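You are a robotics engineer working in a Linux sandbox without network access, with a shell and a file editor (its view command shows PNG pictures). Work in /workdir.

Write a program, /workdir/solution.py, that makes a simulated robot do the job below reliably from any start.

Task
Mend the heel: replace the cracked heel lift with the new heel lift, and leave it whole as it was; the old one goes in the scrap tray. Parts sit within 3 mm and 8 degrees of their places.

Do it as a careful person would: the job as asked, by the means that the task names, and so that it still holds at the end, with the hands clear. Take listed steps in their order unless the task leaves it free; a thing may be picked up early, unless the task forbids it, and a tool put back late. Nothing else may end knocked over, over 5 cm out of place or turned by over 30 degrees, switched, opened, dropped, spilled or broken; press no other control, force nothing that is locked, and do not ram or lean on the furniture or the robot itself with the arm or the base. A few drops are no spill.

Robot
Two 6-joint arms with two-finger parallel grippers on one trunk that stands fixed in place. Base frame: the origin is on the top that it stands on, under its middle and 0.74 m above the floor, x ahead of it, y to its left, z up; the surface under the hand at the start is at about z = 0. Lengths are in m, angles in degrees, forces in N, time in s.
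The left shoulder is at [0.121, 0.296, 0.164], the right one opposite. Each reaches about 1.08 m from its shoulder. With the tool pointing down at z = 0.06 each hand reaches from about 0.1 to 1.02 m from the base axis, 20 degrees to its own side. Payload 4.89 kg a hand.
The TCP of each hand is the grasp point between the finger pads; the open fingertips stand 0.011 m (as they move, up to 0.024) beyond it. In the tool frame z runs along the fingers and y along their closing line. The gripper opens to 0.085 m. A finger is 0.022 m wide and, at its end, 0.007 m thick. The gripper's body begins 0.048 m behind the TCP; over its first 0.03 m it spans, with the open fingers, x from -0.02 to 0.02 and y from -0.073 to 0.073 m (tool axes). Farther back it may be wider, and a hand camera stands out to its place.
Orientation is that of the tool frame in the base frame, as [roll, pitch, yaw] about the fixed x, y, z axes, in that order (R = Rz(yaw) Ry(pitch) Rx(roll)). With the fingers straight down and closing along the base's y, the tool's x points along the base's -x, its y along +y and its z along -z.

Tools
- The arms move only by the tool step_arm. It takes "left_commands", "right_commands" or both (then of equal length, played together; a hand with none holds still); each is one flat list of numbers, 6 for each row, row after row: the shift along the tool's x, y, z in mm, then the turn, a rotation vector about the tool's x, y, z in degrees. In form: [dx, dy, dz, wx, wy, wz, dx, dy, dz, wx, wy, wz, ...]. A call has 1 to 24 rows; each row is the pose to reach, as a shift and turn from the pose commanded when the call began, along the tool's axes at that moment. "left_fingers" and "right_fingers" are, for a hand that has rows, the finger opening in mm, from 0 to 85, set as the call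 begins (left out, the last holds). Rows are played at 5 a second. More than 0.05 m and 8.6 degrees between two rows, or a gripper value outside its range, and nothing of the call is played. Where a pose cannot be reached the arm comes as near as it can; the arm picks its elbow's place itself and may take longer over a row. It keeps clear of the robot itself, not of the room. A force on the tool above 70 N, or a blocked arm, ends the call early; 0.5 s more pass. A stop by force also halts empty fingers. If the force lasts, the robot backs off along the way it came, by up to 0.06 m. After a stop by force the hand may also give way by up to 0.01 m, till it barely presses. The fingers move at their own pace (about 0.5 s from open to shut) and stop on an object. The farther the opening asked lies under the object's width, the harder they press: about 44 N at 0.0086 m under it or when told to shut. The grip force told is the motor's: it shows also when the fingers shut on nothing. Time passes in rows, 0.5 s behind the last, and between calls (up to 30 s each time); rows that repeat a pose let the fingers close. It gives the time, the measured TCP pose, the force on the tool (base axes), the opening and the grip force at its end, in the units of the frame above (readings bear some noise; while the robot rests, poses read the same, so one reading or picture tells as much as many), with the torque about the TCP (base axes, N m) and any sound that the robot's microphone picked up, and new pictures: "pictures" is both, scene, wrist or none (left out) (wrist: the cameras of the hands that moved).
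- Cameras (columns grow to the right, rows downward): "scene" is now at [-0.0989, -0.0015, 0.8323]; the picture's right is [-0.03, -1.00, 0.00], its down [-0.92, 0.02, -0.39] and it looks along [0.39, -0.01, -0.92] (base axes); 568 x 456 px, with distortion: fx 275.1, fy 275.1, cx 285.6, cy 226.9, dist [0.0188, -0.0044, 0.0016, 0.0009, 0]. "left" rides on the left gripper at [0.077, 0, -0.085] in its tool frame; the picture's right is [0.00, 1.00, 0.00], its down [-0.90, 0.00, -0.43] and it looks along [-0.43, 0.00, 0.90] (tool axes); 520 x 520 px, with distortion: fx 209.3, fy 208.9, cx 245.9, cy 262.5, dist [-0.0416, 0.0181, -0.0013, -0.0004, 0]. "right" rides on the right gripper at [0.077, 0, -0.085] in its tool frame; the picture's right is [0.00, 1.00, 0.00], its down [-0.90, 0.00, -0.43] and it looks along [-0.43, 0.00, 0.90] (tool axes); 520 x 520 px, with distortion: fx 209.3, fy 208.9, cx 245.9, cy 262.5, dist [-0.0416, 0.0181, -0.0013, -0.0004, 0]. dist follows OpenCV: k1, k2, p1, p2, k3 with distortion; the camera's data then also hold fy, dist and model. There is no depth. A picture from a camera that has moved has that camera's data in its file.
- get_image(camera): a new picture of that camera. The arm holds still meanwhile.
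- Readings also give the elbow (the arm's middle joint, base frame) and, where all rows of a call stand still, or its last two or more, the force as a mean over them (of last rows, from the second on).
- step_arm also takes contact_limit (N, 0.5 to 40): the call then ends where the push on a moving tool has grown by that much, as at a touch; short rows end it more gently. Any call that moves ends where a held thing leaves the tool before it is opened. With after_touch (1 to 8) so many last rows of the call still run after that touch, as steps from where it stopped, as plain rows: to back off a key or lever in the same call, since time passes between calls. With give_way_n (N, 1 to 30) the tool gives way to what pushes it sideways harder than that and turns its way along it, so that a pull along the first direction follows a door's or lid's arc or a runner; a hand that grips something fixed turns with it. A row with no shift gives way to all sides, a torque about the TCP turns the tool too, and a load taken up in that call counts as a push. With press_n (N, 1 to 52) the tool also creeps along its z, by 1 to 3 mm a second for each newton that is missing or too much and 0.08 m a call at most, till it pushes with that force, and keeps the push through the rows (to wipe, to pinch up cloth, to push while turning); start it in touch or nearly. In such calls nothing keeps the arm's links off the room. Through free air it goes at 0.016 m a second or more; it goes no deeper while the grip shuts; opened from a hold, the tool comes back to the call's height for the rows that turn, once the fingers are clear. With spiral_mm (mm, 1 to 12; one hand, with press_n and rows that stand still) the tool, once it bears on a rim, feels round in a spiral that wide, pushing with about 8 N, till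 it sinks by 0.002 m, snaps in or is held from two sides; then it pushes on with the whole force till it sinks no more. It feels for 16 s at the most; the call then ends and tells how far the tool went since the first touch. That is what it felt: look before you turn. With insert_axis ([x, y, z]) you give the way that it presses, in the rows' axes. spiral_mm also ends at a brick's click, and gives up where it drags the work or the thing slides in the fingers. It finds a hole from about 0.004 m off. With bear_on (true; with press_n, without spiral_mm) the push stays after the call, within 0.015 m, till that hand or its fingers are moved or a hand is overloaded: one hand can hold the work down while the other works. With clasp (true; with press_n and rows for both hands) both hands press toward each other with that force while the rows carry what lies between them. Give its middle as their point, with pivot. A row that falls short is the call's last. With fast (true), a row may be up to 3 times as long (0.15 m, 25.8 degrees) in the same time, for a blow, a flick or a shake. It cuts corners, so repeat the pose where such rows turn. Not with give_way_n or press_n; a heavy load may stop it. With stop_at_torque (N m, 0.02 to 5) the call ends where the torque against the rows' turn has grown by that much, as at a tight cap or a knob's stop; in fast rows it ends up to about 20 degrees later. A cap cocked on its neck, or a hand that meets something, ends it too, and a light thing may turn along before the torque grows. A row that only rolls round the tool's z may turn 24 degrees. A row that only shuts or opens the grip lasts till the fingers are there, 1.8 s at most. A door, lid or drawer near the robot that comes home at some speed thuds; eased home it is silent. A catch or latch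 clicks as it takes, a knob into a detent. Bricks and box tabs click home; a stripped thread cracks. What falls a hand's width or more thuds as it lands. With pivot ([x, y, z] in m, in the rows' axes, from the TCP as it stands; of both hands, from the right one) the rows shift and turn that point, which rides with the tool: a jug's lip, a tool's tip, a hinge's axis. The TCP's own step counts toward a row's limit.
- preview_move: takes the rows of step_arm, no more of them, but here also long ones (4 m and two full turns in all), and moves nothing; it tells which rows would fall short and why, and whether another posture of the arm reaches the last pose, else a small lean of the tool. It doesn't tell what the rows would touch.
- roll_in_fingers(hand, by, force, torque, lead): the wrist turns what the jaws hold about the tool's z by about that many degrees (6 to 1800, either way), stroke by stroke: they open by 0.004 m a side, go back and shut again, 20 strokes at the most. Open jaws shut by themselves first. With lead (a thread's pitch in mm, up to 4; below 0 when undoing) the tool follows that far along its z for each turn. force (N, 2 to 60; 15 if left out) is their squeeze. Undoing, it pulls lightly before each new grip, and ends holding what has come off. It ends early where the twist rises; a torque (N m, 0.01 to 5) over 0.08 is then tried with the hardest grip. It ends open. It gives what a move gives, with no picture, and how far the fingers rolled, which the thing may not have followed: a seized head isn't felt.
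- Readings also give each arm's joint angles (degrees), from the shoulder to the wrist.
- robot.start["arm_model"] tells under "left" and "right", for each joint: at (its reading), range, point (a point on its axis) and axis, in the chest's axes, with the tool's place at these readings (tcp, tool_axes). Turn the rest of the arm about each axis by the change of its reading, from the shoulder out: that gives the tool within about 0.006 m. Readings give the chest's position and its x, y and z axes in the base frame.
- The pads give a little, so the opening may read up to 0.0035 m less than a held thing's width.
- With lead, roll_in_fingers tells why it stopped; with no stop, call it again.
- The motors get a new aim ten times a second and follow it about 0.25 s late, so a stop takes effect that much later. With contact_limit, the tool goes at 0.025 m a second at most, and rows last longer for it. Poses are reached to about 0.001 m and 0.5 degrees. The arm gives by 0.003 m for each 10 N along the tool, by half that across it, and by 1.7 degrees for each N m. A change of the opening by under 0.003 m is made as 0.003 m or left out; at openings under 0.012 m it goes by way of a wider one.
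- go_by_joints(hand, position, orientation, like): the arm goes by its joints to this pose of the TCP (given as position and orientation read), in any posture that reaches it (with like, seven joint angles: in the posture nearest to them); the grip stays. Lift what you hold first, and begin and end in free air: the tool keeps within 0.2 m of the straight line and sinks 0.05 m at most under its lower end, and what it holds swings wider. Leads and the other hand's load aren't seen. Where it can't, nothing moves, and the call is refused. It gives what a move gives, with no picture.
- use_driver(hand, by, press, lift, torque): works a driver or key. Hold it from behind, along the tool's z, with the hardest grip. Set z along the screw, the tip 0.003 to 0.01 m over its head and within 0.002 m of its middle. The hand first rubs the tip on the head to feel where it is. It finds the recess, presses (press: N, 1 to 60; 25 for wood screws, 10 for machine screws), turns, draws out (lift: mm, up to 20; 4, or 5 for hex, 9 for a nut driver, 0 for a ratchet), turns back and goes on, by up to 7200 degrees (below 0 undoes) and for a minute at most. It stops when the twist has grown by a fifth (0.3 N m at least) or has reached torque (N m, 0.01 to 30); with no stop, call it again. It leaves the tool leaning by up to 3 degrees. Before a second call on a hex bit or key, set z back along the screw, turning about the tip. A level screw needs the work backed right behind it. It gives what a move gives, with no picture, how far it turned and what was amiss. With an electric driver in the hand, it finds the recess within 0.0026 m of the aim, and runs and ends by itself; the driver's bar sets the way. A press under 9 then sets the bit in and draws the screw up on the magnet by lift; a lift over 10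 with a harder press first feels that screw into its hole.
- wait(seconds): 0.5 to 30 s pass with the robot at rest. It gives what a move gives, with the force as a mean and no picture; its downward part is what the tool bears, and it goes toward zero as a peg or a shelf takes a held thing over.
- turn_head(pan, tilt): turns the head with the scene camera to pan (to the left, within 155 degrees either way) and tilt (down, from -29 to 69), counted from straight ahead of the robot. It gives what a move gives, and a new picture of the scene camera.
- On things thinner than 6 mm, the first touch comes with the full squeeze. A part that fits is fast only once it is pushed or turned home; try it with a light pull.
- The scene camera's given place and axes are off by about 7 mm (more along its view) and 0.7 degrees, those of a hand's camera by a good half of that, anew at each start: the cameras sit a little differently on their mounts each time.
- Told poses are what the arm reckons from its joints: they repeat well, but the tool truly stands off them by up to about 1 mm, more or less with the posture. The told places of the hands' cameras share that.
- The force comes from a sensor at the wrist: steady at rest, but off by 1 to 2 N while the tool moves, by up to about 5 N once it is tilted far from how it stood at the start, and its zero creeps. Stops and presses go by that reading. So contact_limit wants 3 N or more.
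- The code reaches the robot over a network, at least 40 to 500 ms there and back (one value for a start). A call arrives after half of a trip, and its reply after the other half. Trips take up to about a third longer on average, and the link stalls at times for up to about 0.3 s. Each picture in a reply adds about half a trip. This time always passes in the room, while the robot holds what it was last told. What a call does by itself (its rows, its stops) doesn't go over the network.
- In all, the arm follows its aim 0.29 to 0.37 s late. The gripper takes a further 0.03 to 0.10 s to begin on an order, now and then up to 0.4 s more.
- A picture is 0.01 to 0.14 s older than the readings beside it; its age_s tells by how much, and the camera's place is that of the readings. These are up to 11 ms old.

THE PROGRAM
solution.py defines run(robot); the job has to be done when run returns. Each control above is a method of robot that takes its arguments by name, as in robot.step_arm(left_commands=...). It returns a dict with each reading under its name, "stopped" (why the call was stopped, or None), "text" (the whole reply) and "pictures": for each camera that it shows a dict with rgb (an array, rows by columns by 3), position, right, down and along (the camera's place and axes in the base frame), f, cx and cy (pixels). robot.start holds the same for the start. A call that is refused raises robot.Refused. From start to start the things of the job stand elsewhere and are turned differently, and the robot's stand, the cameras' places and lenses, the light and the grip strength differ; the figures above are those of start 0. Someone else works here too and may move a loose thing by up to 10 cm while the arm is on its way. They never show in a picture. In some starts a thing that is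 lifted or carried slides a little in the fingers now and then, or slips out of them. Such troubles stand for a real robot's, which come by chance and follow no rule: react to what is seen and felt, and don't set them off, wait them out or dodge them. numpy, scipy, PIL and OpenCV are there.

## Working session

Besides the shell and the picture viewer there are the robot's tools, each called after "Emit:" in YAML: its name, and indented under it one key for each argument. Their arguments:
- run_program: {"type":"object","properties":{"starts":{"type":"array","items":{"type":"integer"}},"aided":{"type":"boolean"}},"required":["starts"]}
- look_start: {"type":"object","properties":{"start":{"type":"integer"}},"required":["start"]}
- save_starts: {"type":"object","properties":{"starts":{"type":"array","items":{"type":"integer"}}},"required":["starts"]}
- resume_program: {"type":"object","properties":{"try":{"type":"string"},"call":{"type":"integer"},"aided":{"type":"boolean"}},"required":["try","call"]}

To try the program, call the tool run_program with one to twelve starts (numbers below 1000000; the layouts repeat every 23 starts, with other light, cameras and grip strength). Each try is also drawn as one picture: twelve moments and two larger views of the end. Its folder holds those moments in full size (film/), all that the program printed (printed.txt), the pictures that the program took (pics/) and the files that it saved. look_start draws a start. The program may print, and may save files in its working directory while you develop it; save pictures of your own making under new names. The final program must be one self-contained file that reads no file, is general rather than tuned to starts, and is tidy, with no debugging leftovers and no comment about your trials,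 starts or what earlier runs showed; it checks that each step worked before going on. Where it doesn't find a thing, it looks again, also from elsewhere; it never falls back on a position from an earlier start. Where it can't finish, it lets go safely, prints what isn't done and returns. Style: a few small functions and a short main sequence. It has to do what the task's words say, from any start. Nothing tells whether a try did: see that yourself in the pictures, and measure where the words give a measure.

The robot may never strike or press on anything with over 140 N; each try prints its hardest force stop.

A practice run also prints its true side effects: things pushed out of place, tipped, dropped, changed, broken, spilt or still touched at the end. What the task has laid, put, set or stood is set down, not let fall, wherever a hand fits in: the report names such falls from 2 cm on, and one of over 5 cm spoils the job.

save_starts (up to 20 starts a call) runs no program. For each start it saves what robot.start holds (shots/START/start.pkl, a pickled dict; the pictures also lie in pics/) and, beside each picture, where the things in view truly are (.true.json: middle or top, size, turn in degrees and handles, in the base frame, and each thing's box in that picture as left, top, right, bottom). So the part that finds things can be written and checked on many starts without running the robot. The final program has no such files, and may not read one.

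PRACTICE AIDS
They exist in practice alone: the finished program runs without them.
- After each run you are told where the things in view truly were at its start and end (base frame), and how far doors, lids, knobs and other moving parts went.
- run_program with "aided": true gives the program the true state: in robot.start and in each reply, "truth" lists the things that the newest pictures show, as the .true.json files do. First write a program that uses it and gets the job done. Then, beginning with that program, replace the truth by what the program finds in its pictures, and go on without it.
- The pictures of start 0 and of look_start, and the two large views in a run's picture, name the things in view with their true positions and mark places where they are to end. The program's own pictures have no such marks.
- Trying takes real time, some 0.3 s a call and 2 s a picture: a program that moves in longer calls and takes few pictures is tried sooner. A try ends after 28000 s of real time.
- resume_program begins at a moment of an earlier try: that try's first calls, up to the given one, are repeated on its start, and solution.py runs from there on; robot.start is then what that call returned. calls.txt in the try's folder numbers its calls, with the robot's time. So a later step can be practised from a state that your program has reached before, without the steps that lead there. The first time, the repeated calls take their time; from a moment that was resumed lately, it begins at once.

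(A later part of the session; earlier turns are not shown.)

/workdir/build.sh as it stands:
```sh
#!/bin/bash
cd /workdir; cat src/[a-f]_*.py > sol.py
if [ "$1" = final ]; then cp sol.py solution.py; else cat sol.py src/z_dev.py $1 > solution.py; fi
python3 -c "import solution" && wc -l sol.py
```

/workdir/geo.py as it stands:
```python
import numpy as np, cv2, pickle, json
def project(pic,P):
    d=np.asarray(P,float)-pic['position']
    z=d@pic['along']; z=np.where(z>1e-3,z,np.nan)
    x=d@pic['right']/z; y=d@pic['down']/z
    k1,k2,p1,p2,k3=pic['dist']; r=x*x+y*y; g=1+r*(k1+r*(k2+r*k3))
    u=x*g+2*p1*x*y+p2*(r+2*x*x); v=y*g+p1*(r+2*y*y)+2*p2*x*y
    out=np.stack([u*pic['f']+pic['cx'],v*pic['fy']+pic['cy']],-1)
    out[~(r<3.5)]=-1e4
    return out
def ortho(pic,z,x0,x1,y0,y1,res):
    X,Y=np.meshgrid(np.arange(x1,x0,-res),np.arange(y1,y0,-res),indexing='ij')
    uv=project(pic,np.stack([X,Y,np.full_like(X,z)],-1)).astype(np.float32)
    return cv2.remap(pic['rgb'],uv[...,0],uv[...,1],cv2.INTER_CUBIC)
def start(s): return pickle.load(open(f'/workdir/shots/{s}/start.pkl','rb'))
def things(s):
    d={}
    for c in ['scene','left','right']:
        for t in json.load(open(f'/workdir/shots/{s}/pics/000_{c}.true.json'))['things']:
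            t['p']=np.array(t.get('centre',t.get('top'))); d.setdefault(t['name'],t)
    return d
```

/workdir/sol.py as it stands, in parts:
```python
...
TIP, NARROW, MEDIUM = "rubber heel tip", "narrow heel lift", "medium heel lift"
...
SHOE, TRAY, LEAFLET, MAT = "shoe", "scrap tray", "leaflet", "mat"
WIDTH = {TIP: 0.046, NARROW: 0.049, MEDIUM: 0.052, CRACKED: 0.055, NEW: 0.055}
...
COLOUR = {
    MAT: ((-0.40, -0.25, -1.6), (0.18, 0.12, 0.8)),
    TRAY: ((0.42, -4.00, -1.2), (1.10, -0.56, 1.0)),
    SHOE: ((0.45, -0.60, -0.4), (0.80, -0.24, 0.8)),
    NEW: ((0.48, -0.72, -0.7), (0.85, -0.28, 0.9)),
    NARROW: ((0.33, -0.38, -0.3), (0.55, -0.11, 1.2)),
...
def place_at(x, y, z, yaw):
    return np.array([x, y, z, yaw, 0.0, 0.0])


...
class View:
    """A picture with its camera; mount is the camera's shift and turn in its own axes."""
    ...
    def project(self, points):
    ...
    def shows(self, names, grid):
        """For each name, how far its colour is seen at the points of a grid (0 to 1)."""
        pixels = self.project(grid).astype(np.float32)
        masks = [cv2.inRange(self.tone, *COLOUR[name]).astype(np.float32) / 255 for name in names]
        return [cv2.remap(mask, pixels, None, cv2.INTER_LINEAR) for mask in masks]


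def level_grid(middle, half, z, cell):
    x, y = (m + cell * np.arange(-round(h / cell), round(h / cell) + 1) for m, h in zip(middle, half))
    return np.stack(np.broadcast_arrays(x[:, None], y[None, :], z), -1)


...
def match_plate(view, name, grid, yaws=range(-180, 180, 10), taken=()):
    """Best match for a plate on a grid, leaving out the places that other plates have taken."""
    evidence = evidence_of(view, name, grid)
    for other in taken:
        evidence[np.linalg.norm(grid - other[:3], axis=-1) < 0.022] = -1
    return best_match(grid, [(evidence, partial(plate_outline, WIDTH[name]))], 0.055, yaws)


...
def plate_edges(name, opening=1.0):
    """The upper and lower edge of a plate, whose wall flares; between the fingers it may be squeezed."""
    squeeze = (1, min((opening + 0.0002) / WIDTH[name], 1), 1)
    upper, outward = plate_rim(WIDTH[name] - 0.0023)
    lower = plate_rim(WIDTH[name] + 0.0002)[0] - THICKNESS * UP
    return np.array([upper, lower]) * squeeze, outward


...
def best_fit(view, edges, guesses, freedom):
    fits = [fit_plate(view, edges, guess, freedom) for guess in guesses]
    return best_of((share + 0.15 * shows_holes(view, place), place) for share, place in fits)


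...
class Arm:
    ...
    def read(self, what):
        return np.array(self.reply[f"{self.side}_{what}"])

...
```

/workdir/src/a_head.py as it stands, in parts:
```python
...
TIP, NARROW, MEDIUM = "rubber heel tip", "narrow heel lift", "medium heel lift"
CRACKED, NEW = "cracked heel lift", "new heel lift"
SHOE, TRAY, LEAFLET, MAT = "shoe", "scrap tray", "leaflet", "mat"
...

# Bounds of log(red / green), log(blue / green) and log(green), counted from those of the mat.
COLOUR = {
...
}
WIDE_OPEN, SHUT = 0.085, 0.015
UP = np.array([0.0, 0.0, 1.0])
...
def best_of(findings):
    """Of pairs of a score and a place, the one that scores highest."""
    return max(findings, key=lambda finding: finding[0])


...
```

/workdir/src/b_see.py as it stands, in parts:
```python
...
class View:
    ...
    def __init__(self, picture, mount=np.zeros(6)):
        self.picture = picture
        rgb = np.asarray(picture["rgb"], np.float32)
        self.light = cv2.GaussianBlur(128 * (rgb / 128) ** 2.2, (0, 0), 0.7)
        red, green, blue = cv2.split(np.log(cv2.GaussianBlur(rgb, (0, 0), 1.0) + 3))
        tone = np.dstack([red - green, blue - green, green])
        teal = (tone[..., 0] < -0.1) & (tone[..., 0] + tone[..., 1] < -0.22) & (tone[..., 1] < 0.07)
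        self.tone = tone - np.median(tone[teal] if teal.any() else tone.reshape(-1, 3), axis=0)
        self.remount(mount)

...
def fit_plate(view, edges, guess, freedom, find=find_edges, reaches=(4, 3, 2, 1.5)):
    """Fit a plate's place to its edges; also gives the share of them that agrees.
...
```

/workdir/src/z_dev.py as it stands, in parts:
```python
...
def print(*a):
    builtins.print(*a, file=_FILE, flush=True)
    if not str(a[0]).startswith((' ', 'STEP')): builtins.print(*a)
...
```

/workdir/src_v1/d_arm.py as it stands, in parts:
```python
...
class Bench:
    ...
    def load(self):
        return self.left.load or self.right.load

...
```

View /workdir/m0.png

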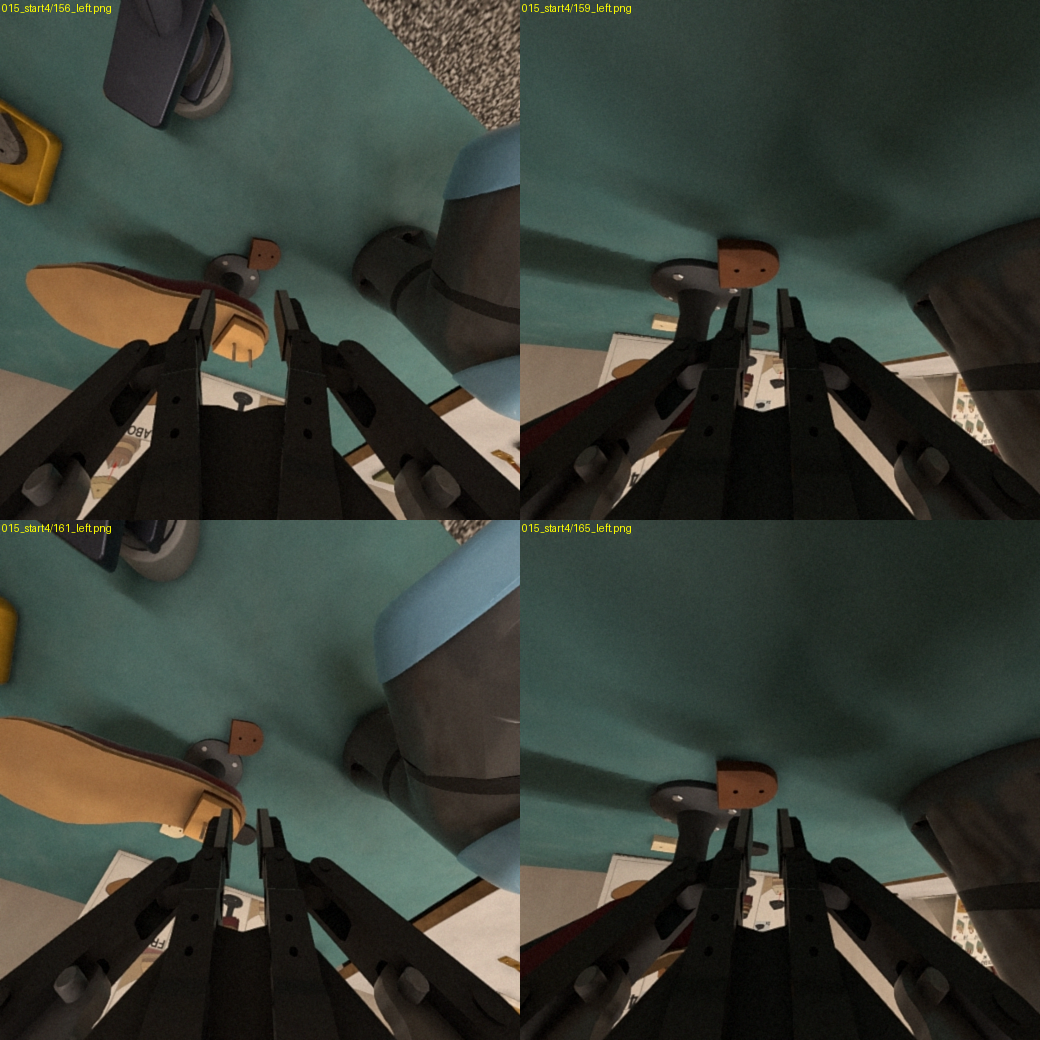

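View /workdir/runs/015_start4/film.png

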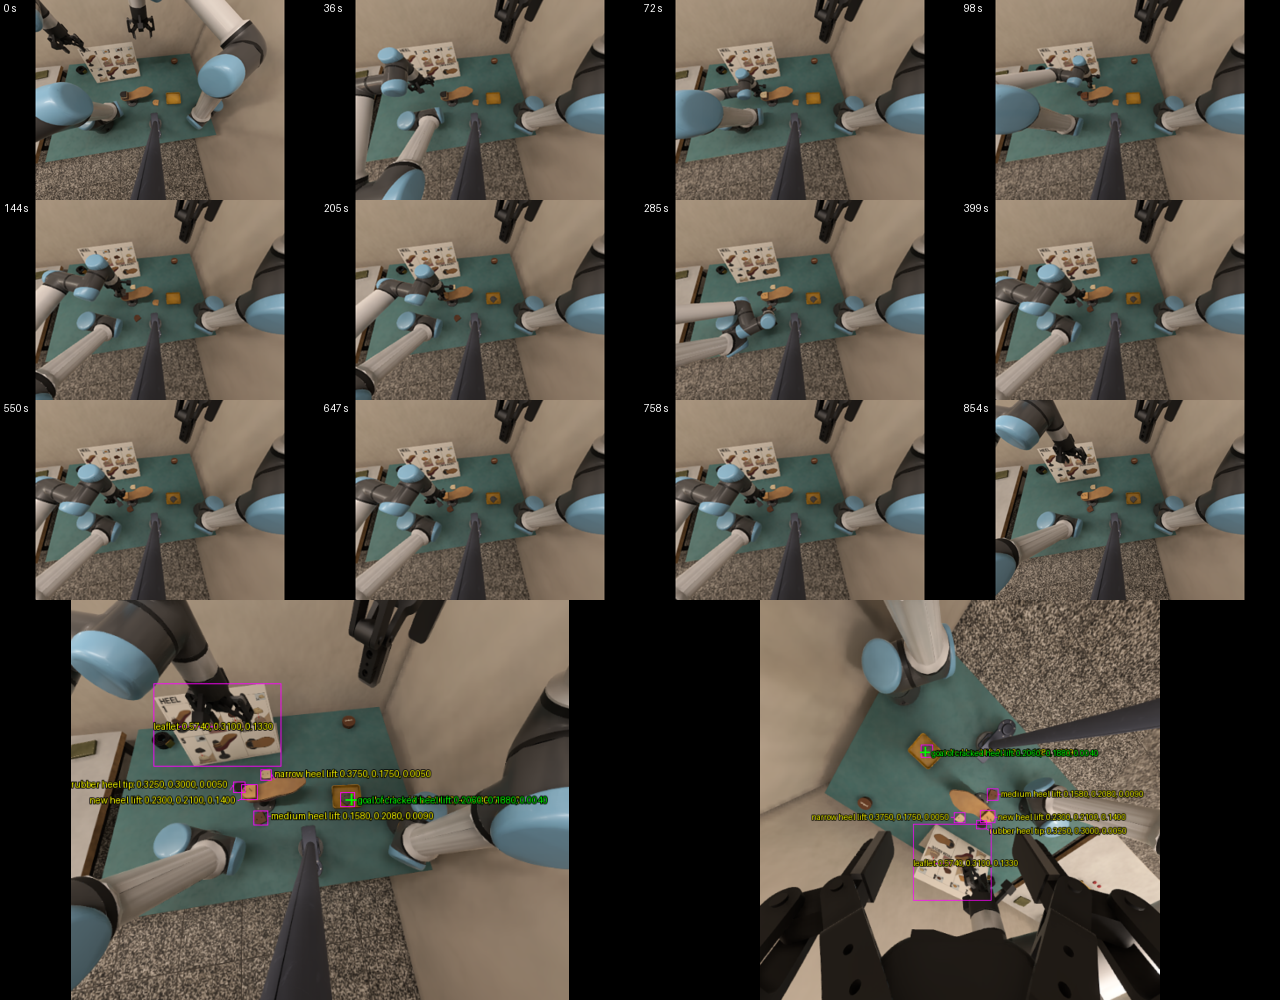

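```bash
cd /workdir && cat > w1.py <<'E'
import pickle,sys
from sol import *
np.set_printoptions(suppress=True,precision=3,linewidth=200)
L=pickle.load(open('runs/015_start4/log.pkl','rb'))
for i in (22,23,24,25):
    e=L[i]; v=View(e['pic'],e['mount']); t=e['truth'][MEDIUM]
    c=np.array(t['centre'])
    grid=level_grid(c[:2],(.15,.15),.005,.0015)
    s,b=match_plate(v,MEDIUM,grid)
    px=v.project(level_grid(c[:2],(.012,.012),.014,.002)).astype(np.float32)
    tone=cv2.remap(v.tone.astype(np.float32),px,None,cv2.INTER_LINEAR).reshape(-1,3)
    print(i,s,b,np.median(tone,0))
    for fr in ((0.01, 0.01, 0, 20, 0, 0),(0.01,0.01,0.004,20,8,8)):
        print('   ',best_fit(v,plate_edges(MEDIUM),[place_at(*b[:2],.01,b[3]+k) for k in (0,90,180,270)],fr))
E
python3 w1.py; cat v8.py | head -50
```

```text
22 0.8468506932258606 [  0.16    0.208   0.005 -70.      0.      0.   ] [ 0.722 -0.281 -0.579]
    (np.float64(1.0), array([  0.16 ,   0.209,   0.01 , -63.841,   0.   ,   0.   ]))
    (np.float64(1.15), array([  0.16 ,   0.209,   0.01 , -63.8  ,  -1.157,   2.113]))
23 0.4428822100162506 [   0.155    0.205    0.005 -160.       0.       0.   ] [ 0.763 -0.343 -0.037]
    (np.float64(0.5543478260869565), array([ 0.159,  0.209,  0.01 , 17.581,  0.   ,  0.   ]))
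    (np.float64(0.5164835164835165), array([  0.157,   0.207,   0.012, -69.171,   2.952,   4.604]))
24 0.8713374137878418 [  0.16    0.208   0.005 -70.      0.      0.   ] [ 0.73  -0.296 -0.475]
    (np.float64(1.15), array([  0.16 ,   0.209,   0.01 , -68.019,   0.   ,   0.   ]))
    (np.float64(1.15), array([  0.159,   0.209,   0.011, -68.337,  -2.608,   1.983]))
25 0.4271123707294464 [   0.155    0.205    0.005 -160.       0.       0.   ] [ 0.765 -0.343 -0.027]
    (np.float64(0.5434782608695652), array([ 0.159,  0.208,  0.01 , 18.457,  0.   ,  0.   ]))
    (np.float64(0.5494505494505495), array([ 0.158,  0.208,  0.011, 18.82 , -0.296,  0.174]))
from cal2 import *
run=sys.argv[1]; L=pickle.load(open(f'runs/{run}/log.pkl','rb')); ims=[]
for i in map(int,sys.argv[2:]):
    l=L[i]; n=l['load']; t=l['truth'][n]; v=View(l['pic'],l['mount']); q=place_at(*t['centre'][:2],t['centre'][2]+.005,t['yaw']); E=plate_edges(n,l['opening'])
    R=[fit_plate(v,E,np.r_[to_base(q,(a,0,0)),q[3:]],(0.01, 0.002, 0.003, 2, 5, 0)) for a in np.linspace(-.009,.009,7)]
    for s,p in R: print(i,'%.2f'%s,mm(p-q))
    p=best_of(R)[1]
    c=v.project(q[:3]); k=4.5; M=np.array([[k,0,300-k*c[0]],[0,k,330-k*c[1]]])
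    im=cv2.warpAffine((255*(np.asarray(l['pic']['rgb'])/255)**.8).astype(np.uint8),M,(600,600),flags=cv2.INTER_CUBIC)
    for u in v.project(to_base(p,find_edges(v,E,p,1.5).points)): cv2.circle(im,tuple((k*(u-c)+(300,330)).astype(int)),1,(255,0,255),-1)
    ims.append(im)
cv2.imwrite('v1.png',np.hstack(ims)[...,::-1])
```

```bash
cd /workdir && cat > w2.py <<'E'
import pickle,sys,glob
from sol import *
np.set_printoptions(suppress=True,precision=2,linewidth=200)
rows={k:[] for k in WIDTH}
for f in sorted(glob.glob('runs/*/log.pkl')):
    try: L=pickle.load(open(f,'rb'))
    except Exception as ex: continue
    last=None
    for i,e in enumerate(L[:60]):
        if not isinstance(e,dict) or 'truth' not in e or 'mount' not in e: continue
        v=View(e['pic'],e['mount'])
        mat=cv2.inRange(v.tone,*COLOUR[MAT])>0
        if mat.sum()<100: continue
        g=v.tone[...,2][mat]
        for n,t in e['truth'].items():
            if n not in WIDTH or t['centre'][2]>.02 or e.get('load')==n: continue
            c=np.array(t['centre'])
            px=v.project(level_grid(c[:2],(.014,.014),c[2]+.005,.002)).astype(np.float32)
            if px.min()<5 or px.max()>515 or px[...,1].max()>290: continue
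            tone=cv2.remap(v.tone.astype(np.float32),px,None,cv2.INTER_LINEAR).reshape(-1,3)
            m=np.median(tone,0); lo,hi=map(np.array,COLOUR[n])
            ring=np.array([c*(1,1,0)+.05*np.array([np.cos(a),np.sin(a),0]) for a in np.linspace(0,6.28,40)])[None]
            if v.shows([MAT],ring)[0].mean()<.6: continue
            rows[n].append((*m,np.percentile(g,80),np.percentile(g,90),np.percentile(g,95),np.linalg.norm(v.position-c),f,i))
pickle.dump(rows,open('/tmp/tones.pkl','wb'))
for n,R in rows.items():
    A=np.array([r[:7] for r in R]); print(n,len(A),COLOUR[n])
    q=(0,1,5,50,95,99,100)
    for k,nm in ((0,'rg'),(1,'bg'),(2,'g')): print('  ',nm,np.percentile(A[:,k],q))
    for k in (3,4,5): print('   g-p',k,np.percentile(A[:,2]-A[:,k],q))
E
python3 w2.py
```

```text
rubber heel tip 94 ((0.24, -0.22, -2.6), (0.6, 0.14, -0.3))
   rg [0.36 0.37 0.37 0.39 0.4  0.4  0.41]
   bg [-0.05 -0.05 -0.04 -0.03 -0.02 -0.01 -0.01]
   g [-0.96 -0.92 -0.87 -0.76 -0.69 -0.49 -0.44]
   g-p 3 [-1.05 -1.   -0.98 -0.86 -0.76 -0.67 -0.55]
   g-p 4 [-1.08 -1.08 -1.06 -0.9  -0.79 -0.73 -0.62]
   g-p 5 [-1.13 -1.12 -1.11 -0.95 -0.84 -0.75 -0.71]
narrow heel lift 59 ((0.33, -0.38, -0.3), (0.55, -0.11, 1.2))
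   rg [0.28 0.3  0.33 0.44 0.45 0.46 0.46]
   bg [-0.23 -0.23 -0.22 -0.19 -0.16 -0.12 -0.11]
   g [0.3  0.31 0.32 0.57 0.64 0.74 0.88]
   g-p 3 [0.19 0.21 0.23 0.49 0.54 0.6  0.7 ]
   g-p 4 [0.16 0.17 0.19 0.46 0.5  0.54 0.6 ]
   g-p 5 [0.09 0.09 0.16 0.41 0.46 0.49 0.53]
medium heel lift 92 ((0.6, -0.7, -1.8), (1.4, -0.14, -0.2))
   rg [0.71 0.71 0.72 0.75 0.8  0.82 0.83]
   bg [-0.48 -0.48 -0.44 -0.31 -0.27 -0.25 -0.25]
   g [-0.93 -0.84 -0.65 -0.46 -0.02 -0.02 -0.02]
   g-p 3 [-1.   -0.97 -0.78 -0.57 -0.32 -0.31 -0.31]
   g-p 4 [-1.03 -1.02 -0.83 -0.61 -0.49 -0.47 -0.46]
   g-p 5 [-1.05 -1.04 -0.86 -0.66 -0.56 -0.5  -0.48]
cracked heel lift 3 ((0.27, -0.28, -1.2), (0.6, 0.06, 0.2))
   rg [0.36 0.36 0.37 0.39 0.4  0.4  0.4 ]
   bg [-0.06 -0.06 -0.06 -0.06 -0.04 -0.04 -0.04]
   g [-0.2  -0.2  -0.2  -0.18 -0.01  0.    0.01]
   g-p 3 [-0.26 -0.26 -0.26 -0.26 -0.23 -0.23 -0.23]
   g-p 4 [-0.3  -0.3  -0.3  -0.29 -0.28 -0.27 -0.27]
   g-p 5 [-0.35 -0.35 -0.35 -0.33 -0.29 -0.29 -0.29]
new heel lift 154 ((0.48, -0.72, -0.7), (0.85, -0.28, 0.9))
   rg [0.56 0.57 0.58 0.6  0.66 0.69 0.69]
   bg [-0.56 -0.52 -0.49 -0.45 -0.42 -0.41 -0.4 ]
   g [-0.25 -0.23 -0.01  0.23  0.42  0.48  0.62]
   g-p 3 [-0.43 -0.32 -0.12  0.13  0.31  0.34  0.35]
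   g-p 4 [-0.47 -0.35 -0.19  0.08  0.25  0.31  0.31]
   g-p 5 [-0.49 -0.38 -0.23  0.05  0.22  0.28  0.28]
```

```bash
cd /workdir && cat > w3.py <<'E'
import pickle,sys,glob
from sol import *
np.set_printoptions(suppress=True,precision=2,linewidth=200)
R=[]
def one(p,tag):
    rgb=np.asarray(p['rgb'],np.float32)
    red, green, blue = cv2.split(np.log(cv2.GaussianBlur(rgb, (0, 0), 1.0) + 3))
    tone = np.dstack([red - green, blue - green, green])
    teal = (tone[..., 0] < -0.1) & (tone[..., 0] + tone[..., 1] < -0.22) & (tone[..., 1] < 0.07)
    if teal.sum()<100: print('few',tag); return
    t=(tone-np.median(tone[teal],0)).astype(np.float32); mat=cv2.inRange(t,*COLOUR[MAT])>0
    R.append((np.percentile(t[teal][:,2],90),np.percentile(t[mat][:,2],90),teal.mean(),tag))
for f in sorted(glob.glob('runs/01[2-5]*/log.pkl')):
    L=pickle.load(open(f,'rb'))
    for i,e in enumerate(L[:40]): one(e['pic'],(f,i))
for f in sorted(glob.glob('shots/*/start.pkl')):
    for k,p in pickle.load(open(f,'rb'))['pictures'].items(): one(p,(f,k))
A=np.array([r[:3] for r in R]); q=(0,1,5,50,95,99,100)
print(len(A),np.percentile(A[:,0],q),np.percentile(A[:,0]-A[:,1],q),np.percentile(A[:,2],q))
for i in np.argsort(-abs(A[:,0]-A[:,1]))[:8]: print(R[i])
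for i in np.argsort(-abs(A[:,0]))[:18]: print(R[i])
S=[r[0] for r in R if r[3][1]=='scene']; print(np.percentile(S,q))
E
python3 w3.py; cat t_see.py | head -40
```

```text
652 [0.05 0.08 0.09 0.15 0.25 0.47 0.47] [-0.04 -0.01 -0.    0.    0.    0.    0.09] [0.14 0.19 0.28 0.41 0.64 0.69 0.72]
(np.float32(0.19486433), np.float32(0.10363983), np.float64(0.26646667284408204), ('shots/7/start.pkl', 'scene'))
(np.float32(0.19063063), np.float32(0.23247927), np.float64(0.6172670118343195), ('runs/015_start9/log.pkl', 17))
(np.float32(0.20559835), np.float32(0.23903382), np.float64(0.6355436390532544), ('runs/015_start8/log.pkl', 17))
(np.float32(0.18189955), np.float32(0.19451046), np.float64(0.6171264792899408), ('runs/015_start9/log.pkl', 15))
(np.float32(0.25220323), np.float32(0.26439428), np.float64(0.5578550295857988), ('runs/015_start11/log.pkl', 15))
(np.float32(0.15297936), np.float32(0.16425617), np.float64(0.21695854954287128), ('shots/19/start.pkl', 'scene'))
(np.float32(0.18764752), np.float32(0.19829416), np.float64(0.6183727810650888), ('runs/015_start9/log.pkl', 14))
(np.float32(0.24301016), np.float32(0.25343788), np.float64(0.5563202662721893), ('runs/014_start11/log.pkl', 38))
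(np.float32(0.47329032), np.float32(0.4729952), np.float64(0.590255177514793), ('runs/015_start4/log.pkl', 27))
(np.float32(0.46889257), np.float32(0.4677275), np.float64(0.5880399408284024), ('runs/015_start4/log.pkl', 35))
(np.float32(0.4684615), np.float32(0.46768498), np.float64(0.5893343195266272), ('runs/015_start4/log.pkl', 29))
(np.float32(0.46815872), np.float32(0.46737432), np.float64(0.5863387573964497), ('runs/015_start4/log.pkl', 39))
(np.float32(0.4674766), np.float32(0.4668906), np.float64(0.5891494082840236), ('runs/015_start4/log.pkl', 25))
(np.float32(0.4672392), np.float32(0.4667949), np.float64(0.5869082840236687), ('runs/015_start4/log.pkl', 37))
(np.float32(0.46639812), np.float32(0.46571726), np.float64(0.5894008875739645), ('runs/015_start4/log.pkl', 33))
(np.float32(0.46628046), np.float32(0.46577865), np.float64(0.5892788461538462), ('runs/015_start4/log.pkl', 23))
(np.float32(0.46309265), np.float32(0.4620236), np.float64(0.5878994082840237), ('runs/015_start4/log.pkl', 31))
(np.float32(0.3926782), np.float32(0.39539766), np.float64(0.5792233727810651), ('runs/014_start10/log.pkl', 17))
(np.float32(0.3708322), np.float32(0.3710684), np.float64(0.48175295857988165), ('runs/015_start14/log.pkl', 20))
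(np.float32(0.34560516), np.float32(0.34923702), np.float64(0.4911945266272189), ('runs/013_start1/log.pkl', 16))
(np.float32(0.31750563), np.float32(0.32068968), np.float64(0.48670488165680476), ('runs/013_start1/log.pkl', 18))
(np.float32(0.30900764), np.float32(0.31452787), np.float64(0.5885835798816568), ('runs/014_start12/log.pkl', 17))
(np.float32(0.30309424), np.float32(0.30265915), np.float64(0.6222041420118343), ('runs/013_start0/log.pkl', 18))
(np.float32(0.28741086), np.float32(0.28746375), np.float64(0.22303558191252779), ('shots/2/start.pkl', 'scene'))
(np.float32(0.28680936), np.float32(0.2864833), np.float64(0.37793269230769233), ('shots/2/start.pkl', 'right'))
(np.float32(0.28217617), np.float32(0.2803554), np.float64(0.5494711538461539), ('runs/013_start6/log.pkl', 23))
[0.11 0.12 0.13 0.19 0.26 0.28 0.29]
from sol import *
import geo,time
np.set_printoptions(suppress=True,linewidth=200)
def e(m,t,sym=360,off=(0,0,0)):
    s,p=m; q=to_base(place_at(*t['p'],t['yaw']),off)
    return '%.2f %3d %3d'%(s,min(999,1000*apart(p,q)),(p[3]-t['yaw']+sym/2)%sym-sym/2)
for s in range(23):
    t0=time.time()
    st=geo.start(s);T=geo.things(s);V=[View(st['pictures'][c]) for c in ('scene','right','left')]
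    bare=np.max([v.shows([MAT],table_grid(0.))[0] for v in V],0)
    print('%2d'%s,'shoe',' |'.join(e(match_shoe(v),T[TIP]) for v in V),' tray',' |'.join(e(match_tray(v),T['heel scrap'],180) for v in V),' new',' |'.join(e(match_plate(v,NEW,table_grid(.005,.003)),T[NEW]) for v in V),' leaf',e(match_leaflet(bare),T[LEAFLET],off=(0,-.0295,0)),'%.1f'%(time.time()-t0))
```

```bash
cd /workdir && python3 t_see.py > /tmp/see_old.txt; python3 - <<'E'
import re
p='src/a_head.py'; s=open(p).read()
a=s.index('# Bounds of log'); b=s.index('WIDE_OPEN, SHUT')
s=s[:a]+'''# Bounds of log(red / green), log(blue / green) and log(green), counted from the mat where it is well lit.
COLOUR = {
    MAT: ((-0.40, -0.25, -1.80), (0.18, 0.12, 0.65)),
    TRAY: ((0.42, -4.00, -1.35), (1.10, -0.56, 0.85)),
    SHOE: ((0.45, -0.60, -0.55), (0.80, -0.24, 0.65)),
    NEW: ((0.48, -0.72, -0.85), (0.85, -0.28, 0.75)),
    NARROW: ((0.24, -0.38, -0.45), (0.55, -0.09, 1.05)),
    MEDIUM: ((0.60, -0.70, -1.95), (1.40, -0.14, -0.30)),
    CRACKED: ((0.27, -0.28, -1.35), (0.60, 0.06, 0.05)),
    TIP: ((0.24, -0.22, -2.75), (0.60, 0.14, -0.45)),
}
'''+s[b:]
open(p,'w').write(s)
p='src/b_see.py'; s=open(p).read()
s=s.replace('''        self.tone = tone - np.median(tone[teal] if teal.any() else tone.reshape(-1, 3), axis=0)
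''','''        mat = tone[teal] if teal.any() else tone.reshape(-1, 3)
        self.tone = tone - np.percentile(mat, (50, 50, 90), axis=0).diagonal()
''')
open(p,'w').write(s)
E
./build.sh; python3 t_see.py > /tmp/see_new.txt; cut -c1-170 /tmp/see_old.txt | head -12; echo; cut -c1-170 /tmp/see_new.txt; cat > w1.py <<'E'
import pickle,sys,time
from sol import *
np.set_printoptions(suppress=True,precision=4,linewidth=200)
L=pickle.load(open('runs/015_start4/log.pkl','rb'))
for i in (22,23,24,25):
    e=L[i]; v=View(e['pic'],e['mount']); t=e['truth'][MEDIUM]
    c=np.array(t['centre'])
    grid=level_grid(c[:2],(.15,.15),.005,.0015)
    s,b=match_plate(v,MEDIUM,grid)
    print(i,s,b)
    for fr,re in (((0.01, 0.01, 0, 20, 0, 0),(4,3,2,1.5)),((0.01,0.01,0.004,20,8,8),(4,3,2,1.5)),((0.01,0.01,0.004,20,8,8),(8,5,3,2,1.5))):
      for z in (.01,.014):
        print('   ',z,best_of(fit_plate(v,plate_edges(MEDIUM),place_at(*b[:2],z,b[3]+k),fr,reaches=re) for k in (0,90,180,270)))
E
python3 w1.py
```

```text
1181 sol.py
 0 shoe 0.70  16   0 |0.78   8   0 |0.54   4 105  tray 0.68  11  -2 |0.86   4  -2 |0.42  26   3  new 0.85  14  -3 |0.93   7  -3 |0.43 145  -3  leaf 0.50 127   1 3.5
 1 shoe 0.74   2   0 |0.41 106 -15 |0.74   6   0  tray 0.83  17  -1 |0.91   6  -1 |0.53  10  -1  new 0.79  11   2 |0.84   2 -88 |0.49 125 -158  leaf 0.53   4  -1 3.2
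 2 shoe 0.71   6   0 |0.78   2   0 |0.40 656 -15  tray 0.84  16   0 |0.83   4   0 |0.21 665  20  new 0.86  12   0 |0.91   4   0 |0.30 291 -30  leaf 0.62   1   0 3.2
 3 shoe 0.75   4   0 |0.40 162  70 |0.35 522  45  tray 0.53   6 -85 |0.91   9   0 |0.22  40  15  new 0.67  15 -15 |0.73  14  -5 |0.28 436 -165  leaf 0.56   7   0 3.1
 4 shoe 0.75  28   0 |0.44 101 -25 |0.38 103  75  tray 0.75  25   0 |0.74   5   0 |0.18 722  15  new 0.79  26  -5 |0.71   6  -5 |0.43 610 155  leaf 0.56  33   0 3.2
 5 shoe 0.70  11   0 |0.78   6   0 |0.40  90  30  tray 0.83  23  -3 |0.90   4   2 |0.20 548 -53  new 0.60  16  -1 |0.94   3  -1 |0.53 111  59  leaf 0.59   5   1 3.1
 6 shoe 0.76   2   0 |0.43  14  -5 |0.71   6   0  tray 0.78   6   1 |0.79   8   1 |0.25 369  11  new 0.65   8  -2 |0.57  10 -112 |0.58   6  88  leaf 0.51   4   0 3.1
 7 shoe 0.75  11   0 |0.45 139   5 |0.47   5 -150  tray 0.71  14   0 |0.86   4   0 |0.44  22   0  new 0.84   7   2 |0.80   5  92 |0.47 612 -58  leaf 0.50   9   1 3.2
 8 shoe 0.77   4   0 |0.77  16   0 |0.40   8 -155  tray 0.72   7   2 |0.84   9  -3 |0.43  13   2  new 0.91   2   0 |0.62  18  90 |0.49 103 110  leaf 0.56   5  -1 3.1
 9 shoe 0.74  12   0 |0.46 129  80 |0.39 103 -135  tray 0.72  12  -1 |0.62   5  -1 |0.21 548  -6  new 0.79  11   5 |0.46 227 -165 |0.31 568 -75  leaf 0.57   8   1 3.0
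10 shoe 0.72  19   0 |0.44   8   0 |0.49   7 -110  tray 0.67  15   1 |0.92   6   1 |0.23 354  61  new 0.77  18   1 |0.58   9 -89 |0.45 606  21  leaf 0.55  22   0 2.9
11 shoe 0.73  12   0 |0.37 137  45 |0.72   4   5  tray 0.58   1 -77 |0.81  16  -2 |0.67  21  88  new 0.51 139 -125 |0.90  15  -5 |0.93   3  -5  leaf 0.51  14   0 3.1

 0 shoe 0.70  16   0 |0.78   8   0 |0.54   4 105  tray 0.68  11  -2 |0.86   4  -2 |0.42  26   3  new 0.85  14  -3 |0.93   7  -3 |0.43 145  -3  leaf 0.50 127   1 3.4
 1 shoe 0.73   2   0 |0.41 106 -15 |0.73   8   0  tray 0.83  17  -1 |0.91   6  -1 |0.53  10  -1  new 0.79  11   2 |0.84   2 -88 |0.49 125 -158  leaf 0.53   4  -1 3.4
 2 shoe 0.68   6   0 |0.78   2   0 |0.39 656 -15  tray 0.84  16   0 |0.83   4   0 |0.21 665  20  new 0.86  12   0 |0.91   4   0 |0.30 291 -30  leaf 0.62   1   0 3.6
 3 shoe 0.75   4   0 |0.40 159  70 |0.36 522  45  tray 0.53   6 -85 |0.91   9   0 |0.22  40  15  new 0.67  15 -15 |0.73  14  -5 |0.28 436 -165  leaf 0.56   7   0 3.6
 4 shoe 0.74  28   0 |0.43  97 -25 |0.39 103  75  tray 0.75  25   0 |0.74   5   0 |0.18 722  15  new 0.79  26  -5 |0.70   6  -5 |0.43 610 155  leaf 0.56  33   0 3.5
 5 shoe 0.69  11   0 |0.78   6   0 |0.40  90  30  tray 0.83  23  -3 |0.90   4   2 |0.20 548 -53  new 0.60  14  -1 |0.94   3  -1 |0.53 111  59  leaf 0.59   5   1 3.6
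 6 shoe 0.74   2   0 |0.42  14  -5 |0.70   6   0  tray 0.78   6   1 |0.79   8   1 |0.25 369  11  new 0.65   8  -2 |0.57  10 -112 |0.58   6  88  leaf 0.51   4   0 3.5
 7 shoe 0.76  11   0 |0.45 139   5 |0.48   5 -150  tray 0.71  14   0 |0.86   4   0 |0.45  22   0  new 0.84   7   2 |0.80   5  92 |0.47 612 -58  leaf 0.50   9   1 3.5
 8 shoe 0.77   4   0 |0.77  16   0 |0.40   8 -155  tray 0.72   7   2 |0.84   9  -3 |0.44  13   2  new 0.91   2   0 |0.62  18  90 |0.49 103 110  leaf 0.56   5  -1 3.5
 9 shoe 0.74  12   0 |0.45 129  80 |0.39 103 -135  tray 0.72  12  -1 |0.62   5  -1 |0.21 548  -6  new 0.79  11   5 |0.46 227 -165 |0.31 568 -75  leaf 0.57   8   1 3.4
10 shoe 0.72  19   0 |0.44   8   0 |0.49   7 -110  tray 0.67  15   1 |0.92   6   1 |0.23 354  61  new 0.77  18   1 |0.58   9 -89 |0.45 606  21  leaf 0.55  22   0 3.5
11 shoe 0.73  12   0 |0.37 137  45 |0.72   4   5  tray 0.58   1 -77 |0.81  16  -2 |0.67  21  88  new 0.51 139 -125 |0.90  15  -5 |0.93   3  -5  leaf 0.51  14   0 3.4
12 shoe 0.75   7   0 |0.72  10   0 |0.67   1   0  tray 0.73   0   0 |0.24  12 -90 |0.26 412  75  new 0.76   7   0 |0.52 105  90 |0.46 197 110  leaf 0.49   5  -3 3.5
13 shoe 0.77   2   0 |0.43 135  65 |0.41  91  85  tray 0.80   5  -2 |0.20 360  58 |0.20 416 -27  new 0.80   5  -3 |0.33 354 -43 |0.33 503 137  leaf 0.55   4   1 3.5
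14 shoe 0.70   7   0 |0.75  12   0 |0.42 647  -5  tray 0.77   5   3 |0.72   7   3 |0.21 467  78  new 0.84   9   1 |0.61 271  41 |0.39 479 -89  leaf 0.46  11  -1 3.4
15 shoe 0.77  13   0 |0.80   1   0 |0.52   7   5  tray 0.77  21   1 |0.89   5   1 |0.48  28   1  new 0.82  19   1 |0.73   9   1 |0.48 588 -129  leaf 0.62  10   0 3.4
16 shoe 0.75  15   0 |0.82   2   0 |0.46   7 -155  tray 0.82   9   2 |0.90   5   2 |0.22 357  -8  new 0.74  20 -96 |0.89   2  -6 |0.88   4  -6  leaf 0.60  20   0 3.3
17 shoe 0.69   2   0 |0.83   2   0 |0.49  10 -145  tray 0.71   8   2 |0.81   4   2 |0.24 370  -3  new 0.86   6  -1 |0.93   3  -1 |0.52 140 -41  leaf 0.56   7  -1 3.4
18 shoe 0.73   9   0 |0.39 568 -125 |0.42 137 -145  tray 0.77   6   2 |0.88   5   2 |0.20 428 -33  new 0.86  13  -1 |0.55 208 169 |0.27 646 -171  leaf 0.53  13   1 3.5
19 shoe 0.77  12   0 |0.43 118  60 |0.38 100  75  tray 0.75  10   2 |0.92   7   2 |0.21 320 -43  new 0.86  12   0 |0.68   9 -100 |0.31 297  40  leaf 0.53   9   0 3.3
20 shoe 0.76  11   0 |0.42 151  15 |0.39 387 -55  tray 0.69  17 -90 |0.82   2   0 |0.59  22   0  new 0.86   8   4 |0.58 169  74 |0.40 203  94  leaf 0.55   1  -1 3.3
21 shoe 0.74   4   0 |0.78   2   0 |0.49  13  90  tray 0.66  23 -88 |0.91   7   2 |0.47  26  22  new 0.80   5   6 |0.92   2  -4 |0.45 512 106  leaf 0.56 500   8 3.3
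22 shoe 0.74  25   0 |0.47 166  15 |0.40  87  45  tray 0.68  26  -2 |0.81   6  -2 |0.27  32  83  new 0.79  29  -2 |0.55 252 -102 |0.32 694  38  leaf 0.44 377 -15 3.3
22 0.8468506932258606 [  0.1595   0.208    0.005  -70.       0.       0.    ]
    0.01 (1.0, array([  0.1602,   0.2093,   0.01  , -63.841 ,   0.    ,   0.    ]))
    0.014 (1.0, array([  0.1587,   0.2078,   0.014 , -63.6431,   0.    ,   0.    ]))
    0.01 (1.0, array([  0.1596,   0.2092,   0.0102, -63.7996,  -1.157 ,   2.1125]))
    0.014 (1.0, array([  0.1584,   0.2077,   0.014 , -64.1281,  -1.3278,   1.7646]))
    0.01 (1.0, array([  0.1596,   0.2092,   0.0102, -64.0902,  -1.1877,   2.089 ]))
    0.014 (1.0, array([  0.1584,   0.2076,   0.014 , -63.9382,  -0.6653,   1.7209]))
23 0.6716955900192261 [ 0.1565  0.2065  0.005  20.      0.      0.    ]
    0.01 (0.532608695652174, array([ 0.1589,  0.2084,  0.01  , 17.7592,  0.    ,  0.    ]))
    0.014 (0.5164835164835165, array([  0.1553,   0.207 ,   0.014 , 290.352 ,   0.    ,   0.    ]))
    0.01 (0.6086956521739131, array([ 0.1576,  0.2078,  0.012 , 20.3244, -1.9547, -3.1656]))
    0.014 (0.8777777777777778, array([  0.1568,   0.208 ,   0.0145, 290.6617,  -6.9518,   6.8229]))
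    0.01 (0.8636363636363636, array([  0.157 ,   0.2081,   0.0144, 290.6584,  -6.9048,   6.9152]))
    0.014 (0.85, array([  0.1566,   0.2079,   0.0146, 291.3728,  -6.6565,   6.7308]))
24 0.8713374137878418 [  0.1595   0.208    0.005  -70.       0.       0.    ]
    0.01 (1.0, array([  0.1595,   0.2089,   0.01  , -68.0192,   0.    ,   0.    ]))
    0.014 (1.0, array([  0.1583,   0.2083,   0.014 , -68.1406,   0.    ,   0.    ]))
    0.01 (1.0, array([  0.1588,   0.2087,   0.0111, -68.3373,  -2.6076,   1.9829]))
    0.014 (1.0, array([  0.1583,   0.2085,   0.0133, -68.4747,  -3.8553,   0.5261]))
    0.01 (1.0, array([  0.1589,   0.2087,   0.011 , -68.3772,  -2.9031,   1.8316]))
    0.014 (1.0, array([  0.1584,   0.2085,   0.0132, -68.4122,  -3.8118,   0.5981]))
25 0.6703386902809143 [ 0.158   0.2065  0.005  20.      0.      0.    ]
    0.01 (0.5869565217391305, array([ 0.1591,  0.2082,  0.01  , 17.6338,  0.    ,  0.    ]))
    0.014 (0.5604395604395604, array([  0.1555,   0.2067,   0.014 , 291.3698,   0.    ,   0.    ]))
    0.01 (0.5978260869565217, array([ 0.1582,  0.2078,  0.0109, 18.5108, -0.3538, -0.3472]))
    0.014 (0.9204545454545454, array([  0.1567,   0.2077,   0.0146, 290.7488,  -6.9964,   6.7961]))
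    0.01 (0.9176470588235294, array([  0.157 ,   0.2078,   0.0144, 290.4004,  -7.0975,   6.9553]))
    0.014 (0.9, array([  0.1567,   0.2077,   0.0146, 290.642 ,  -7.0138,   6.8441]))
```

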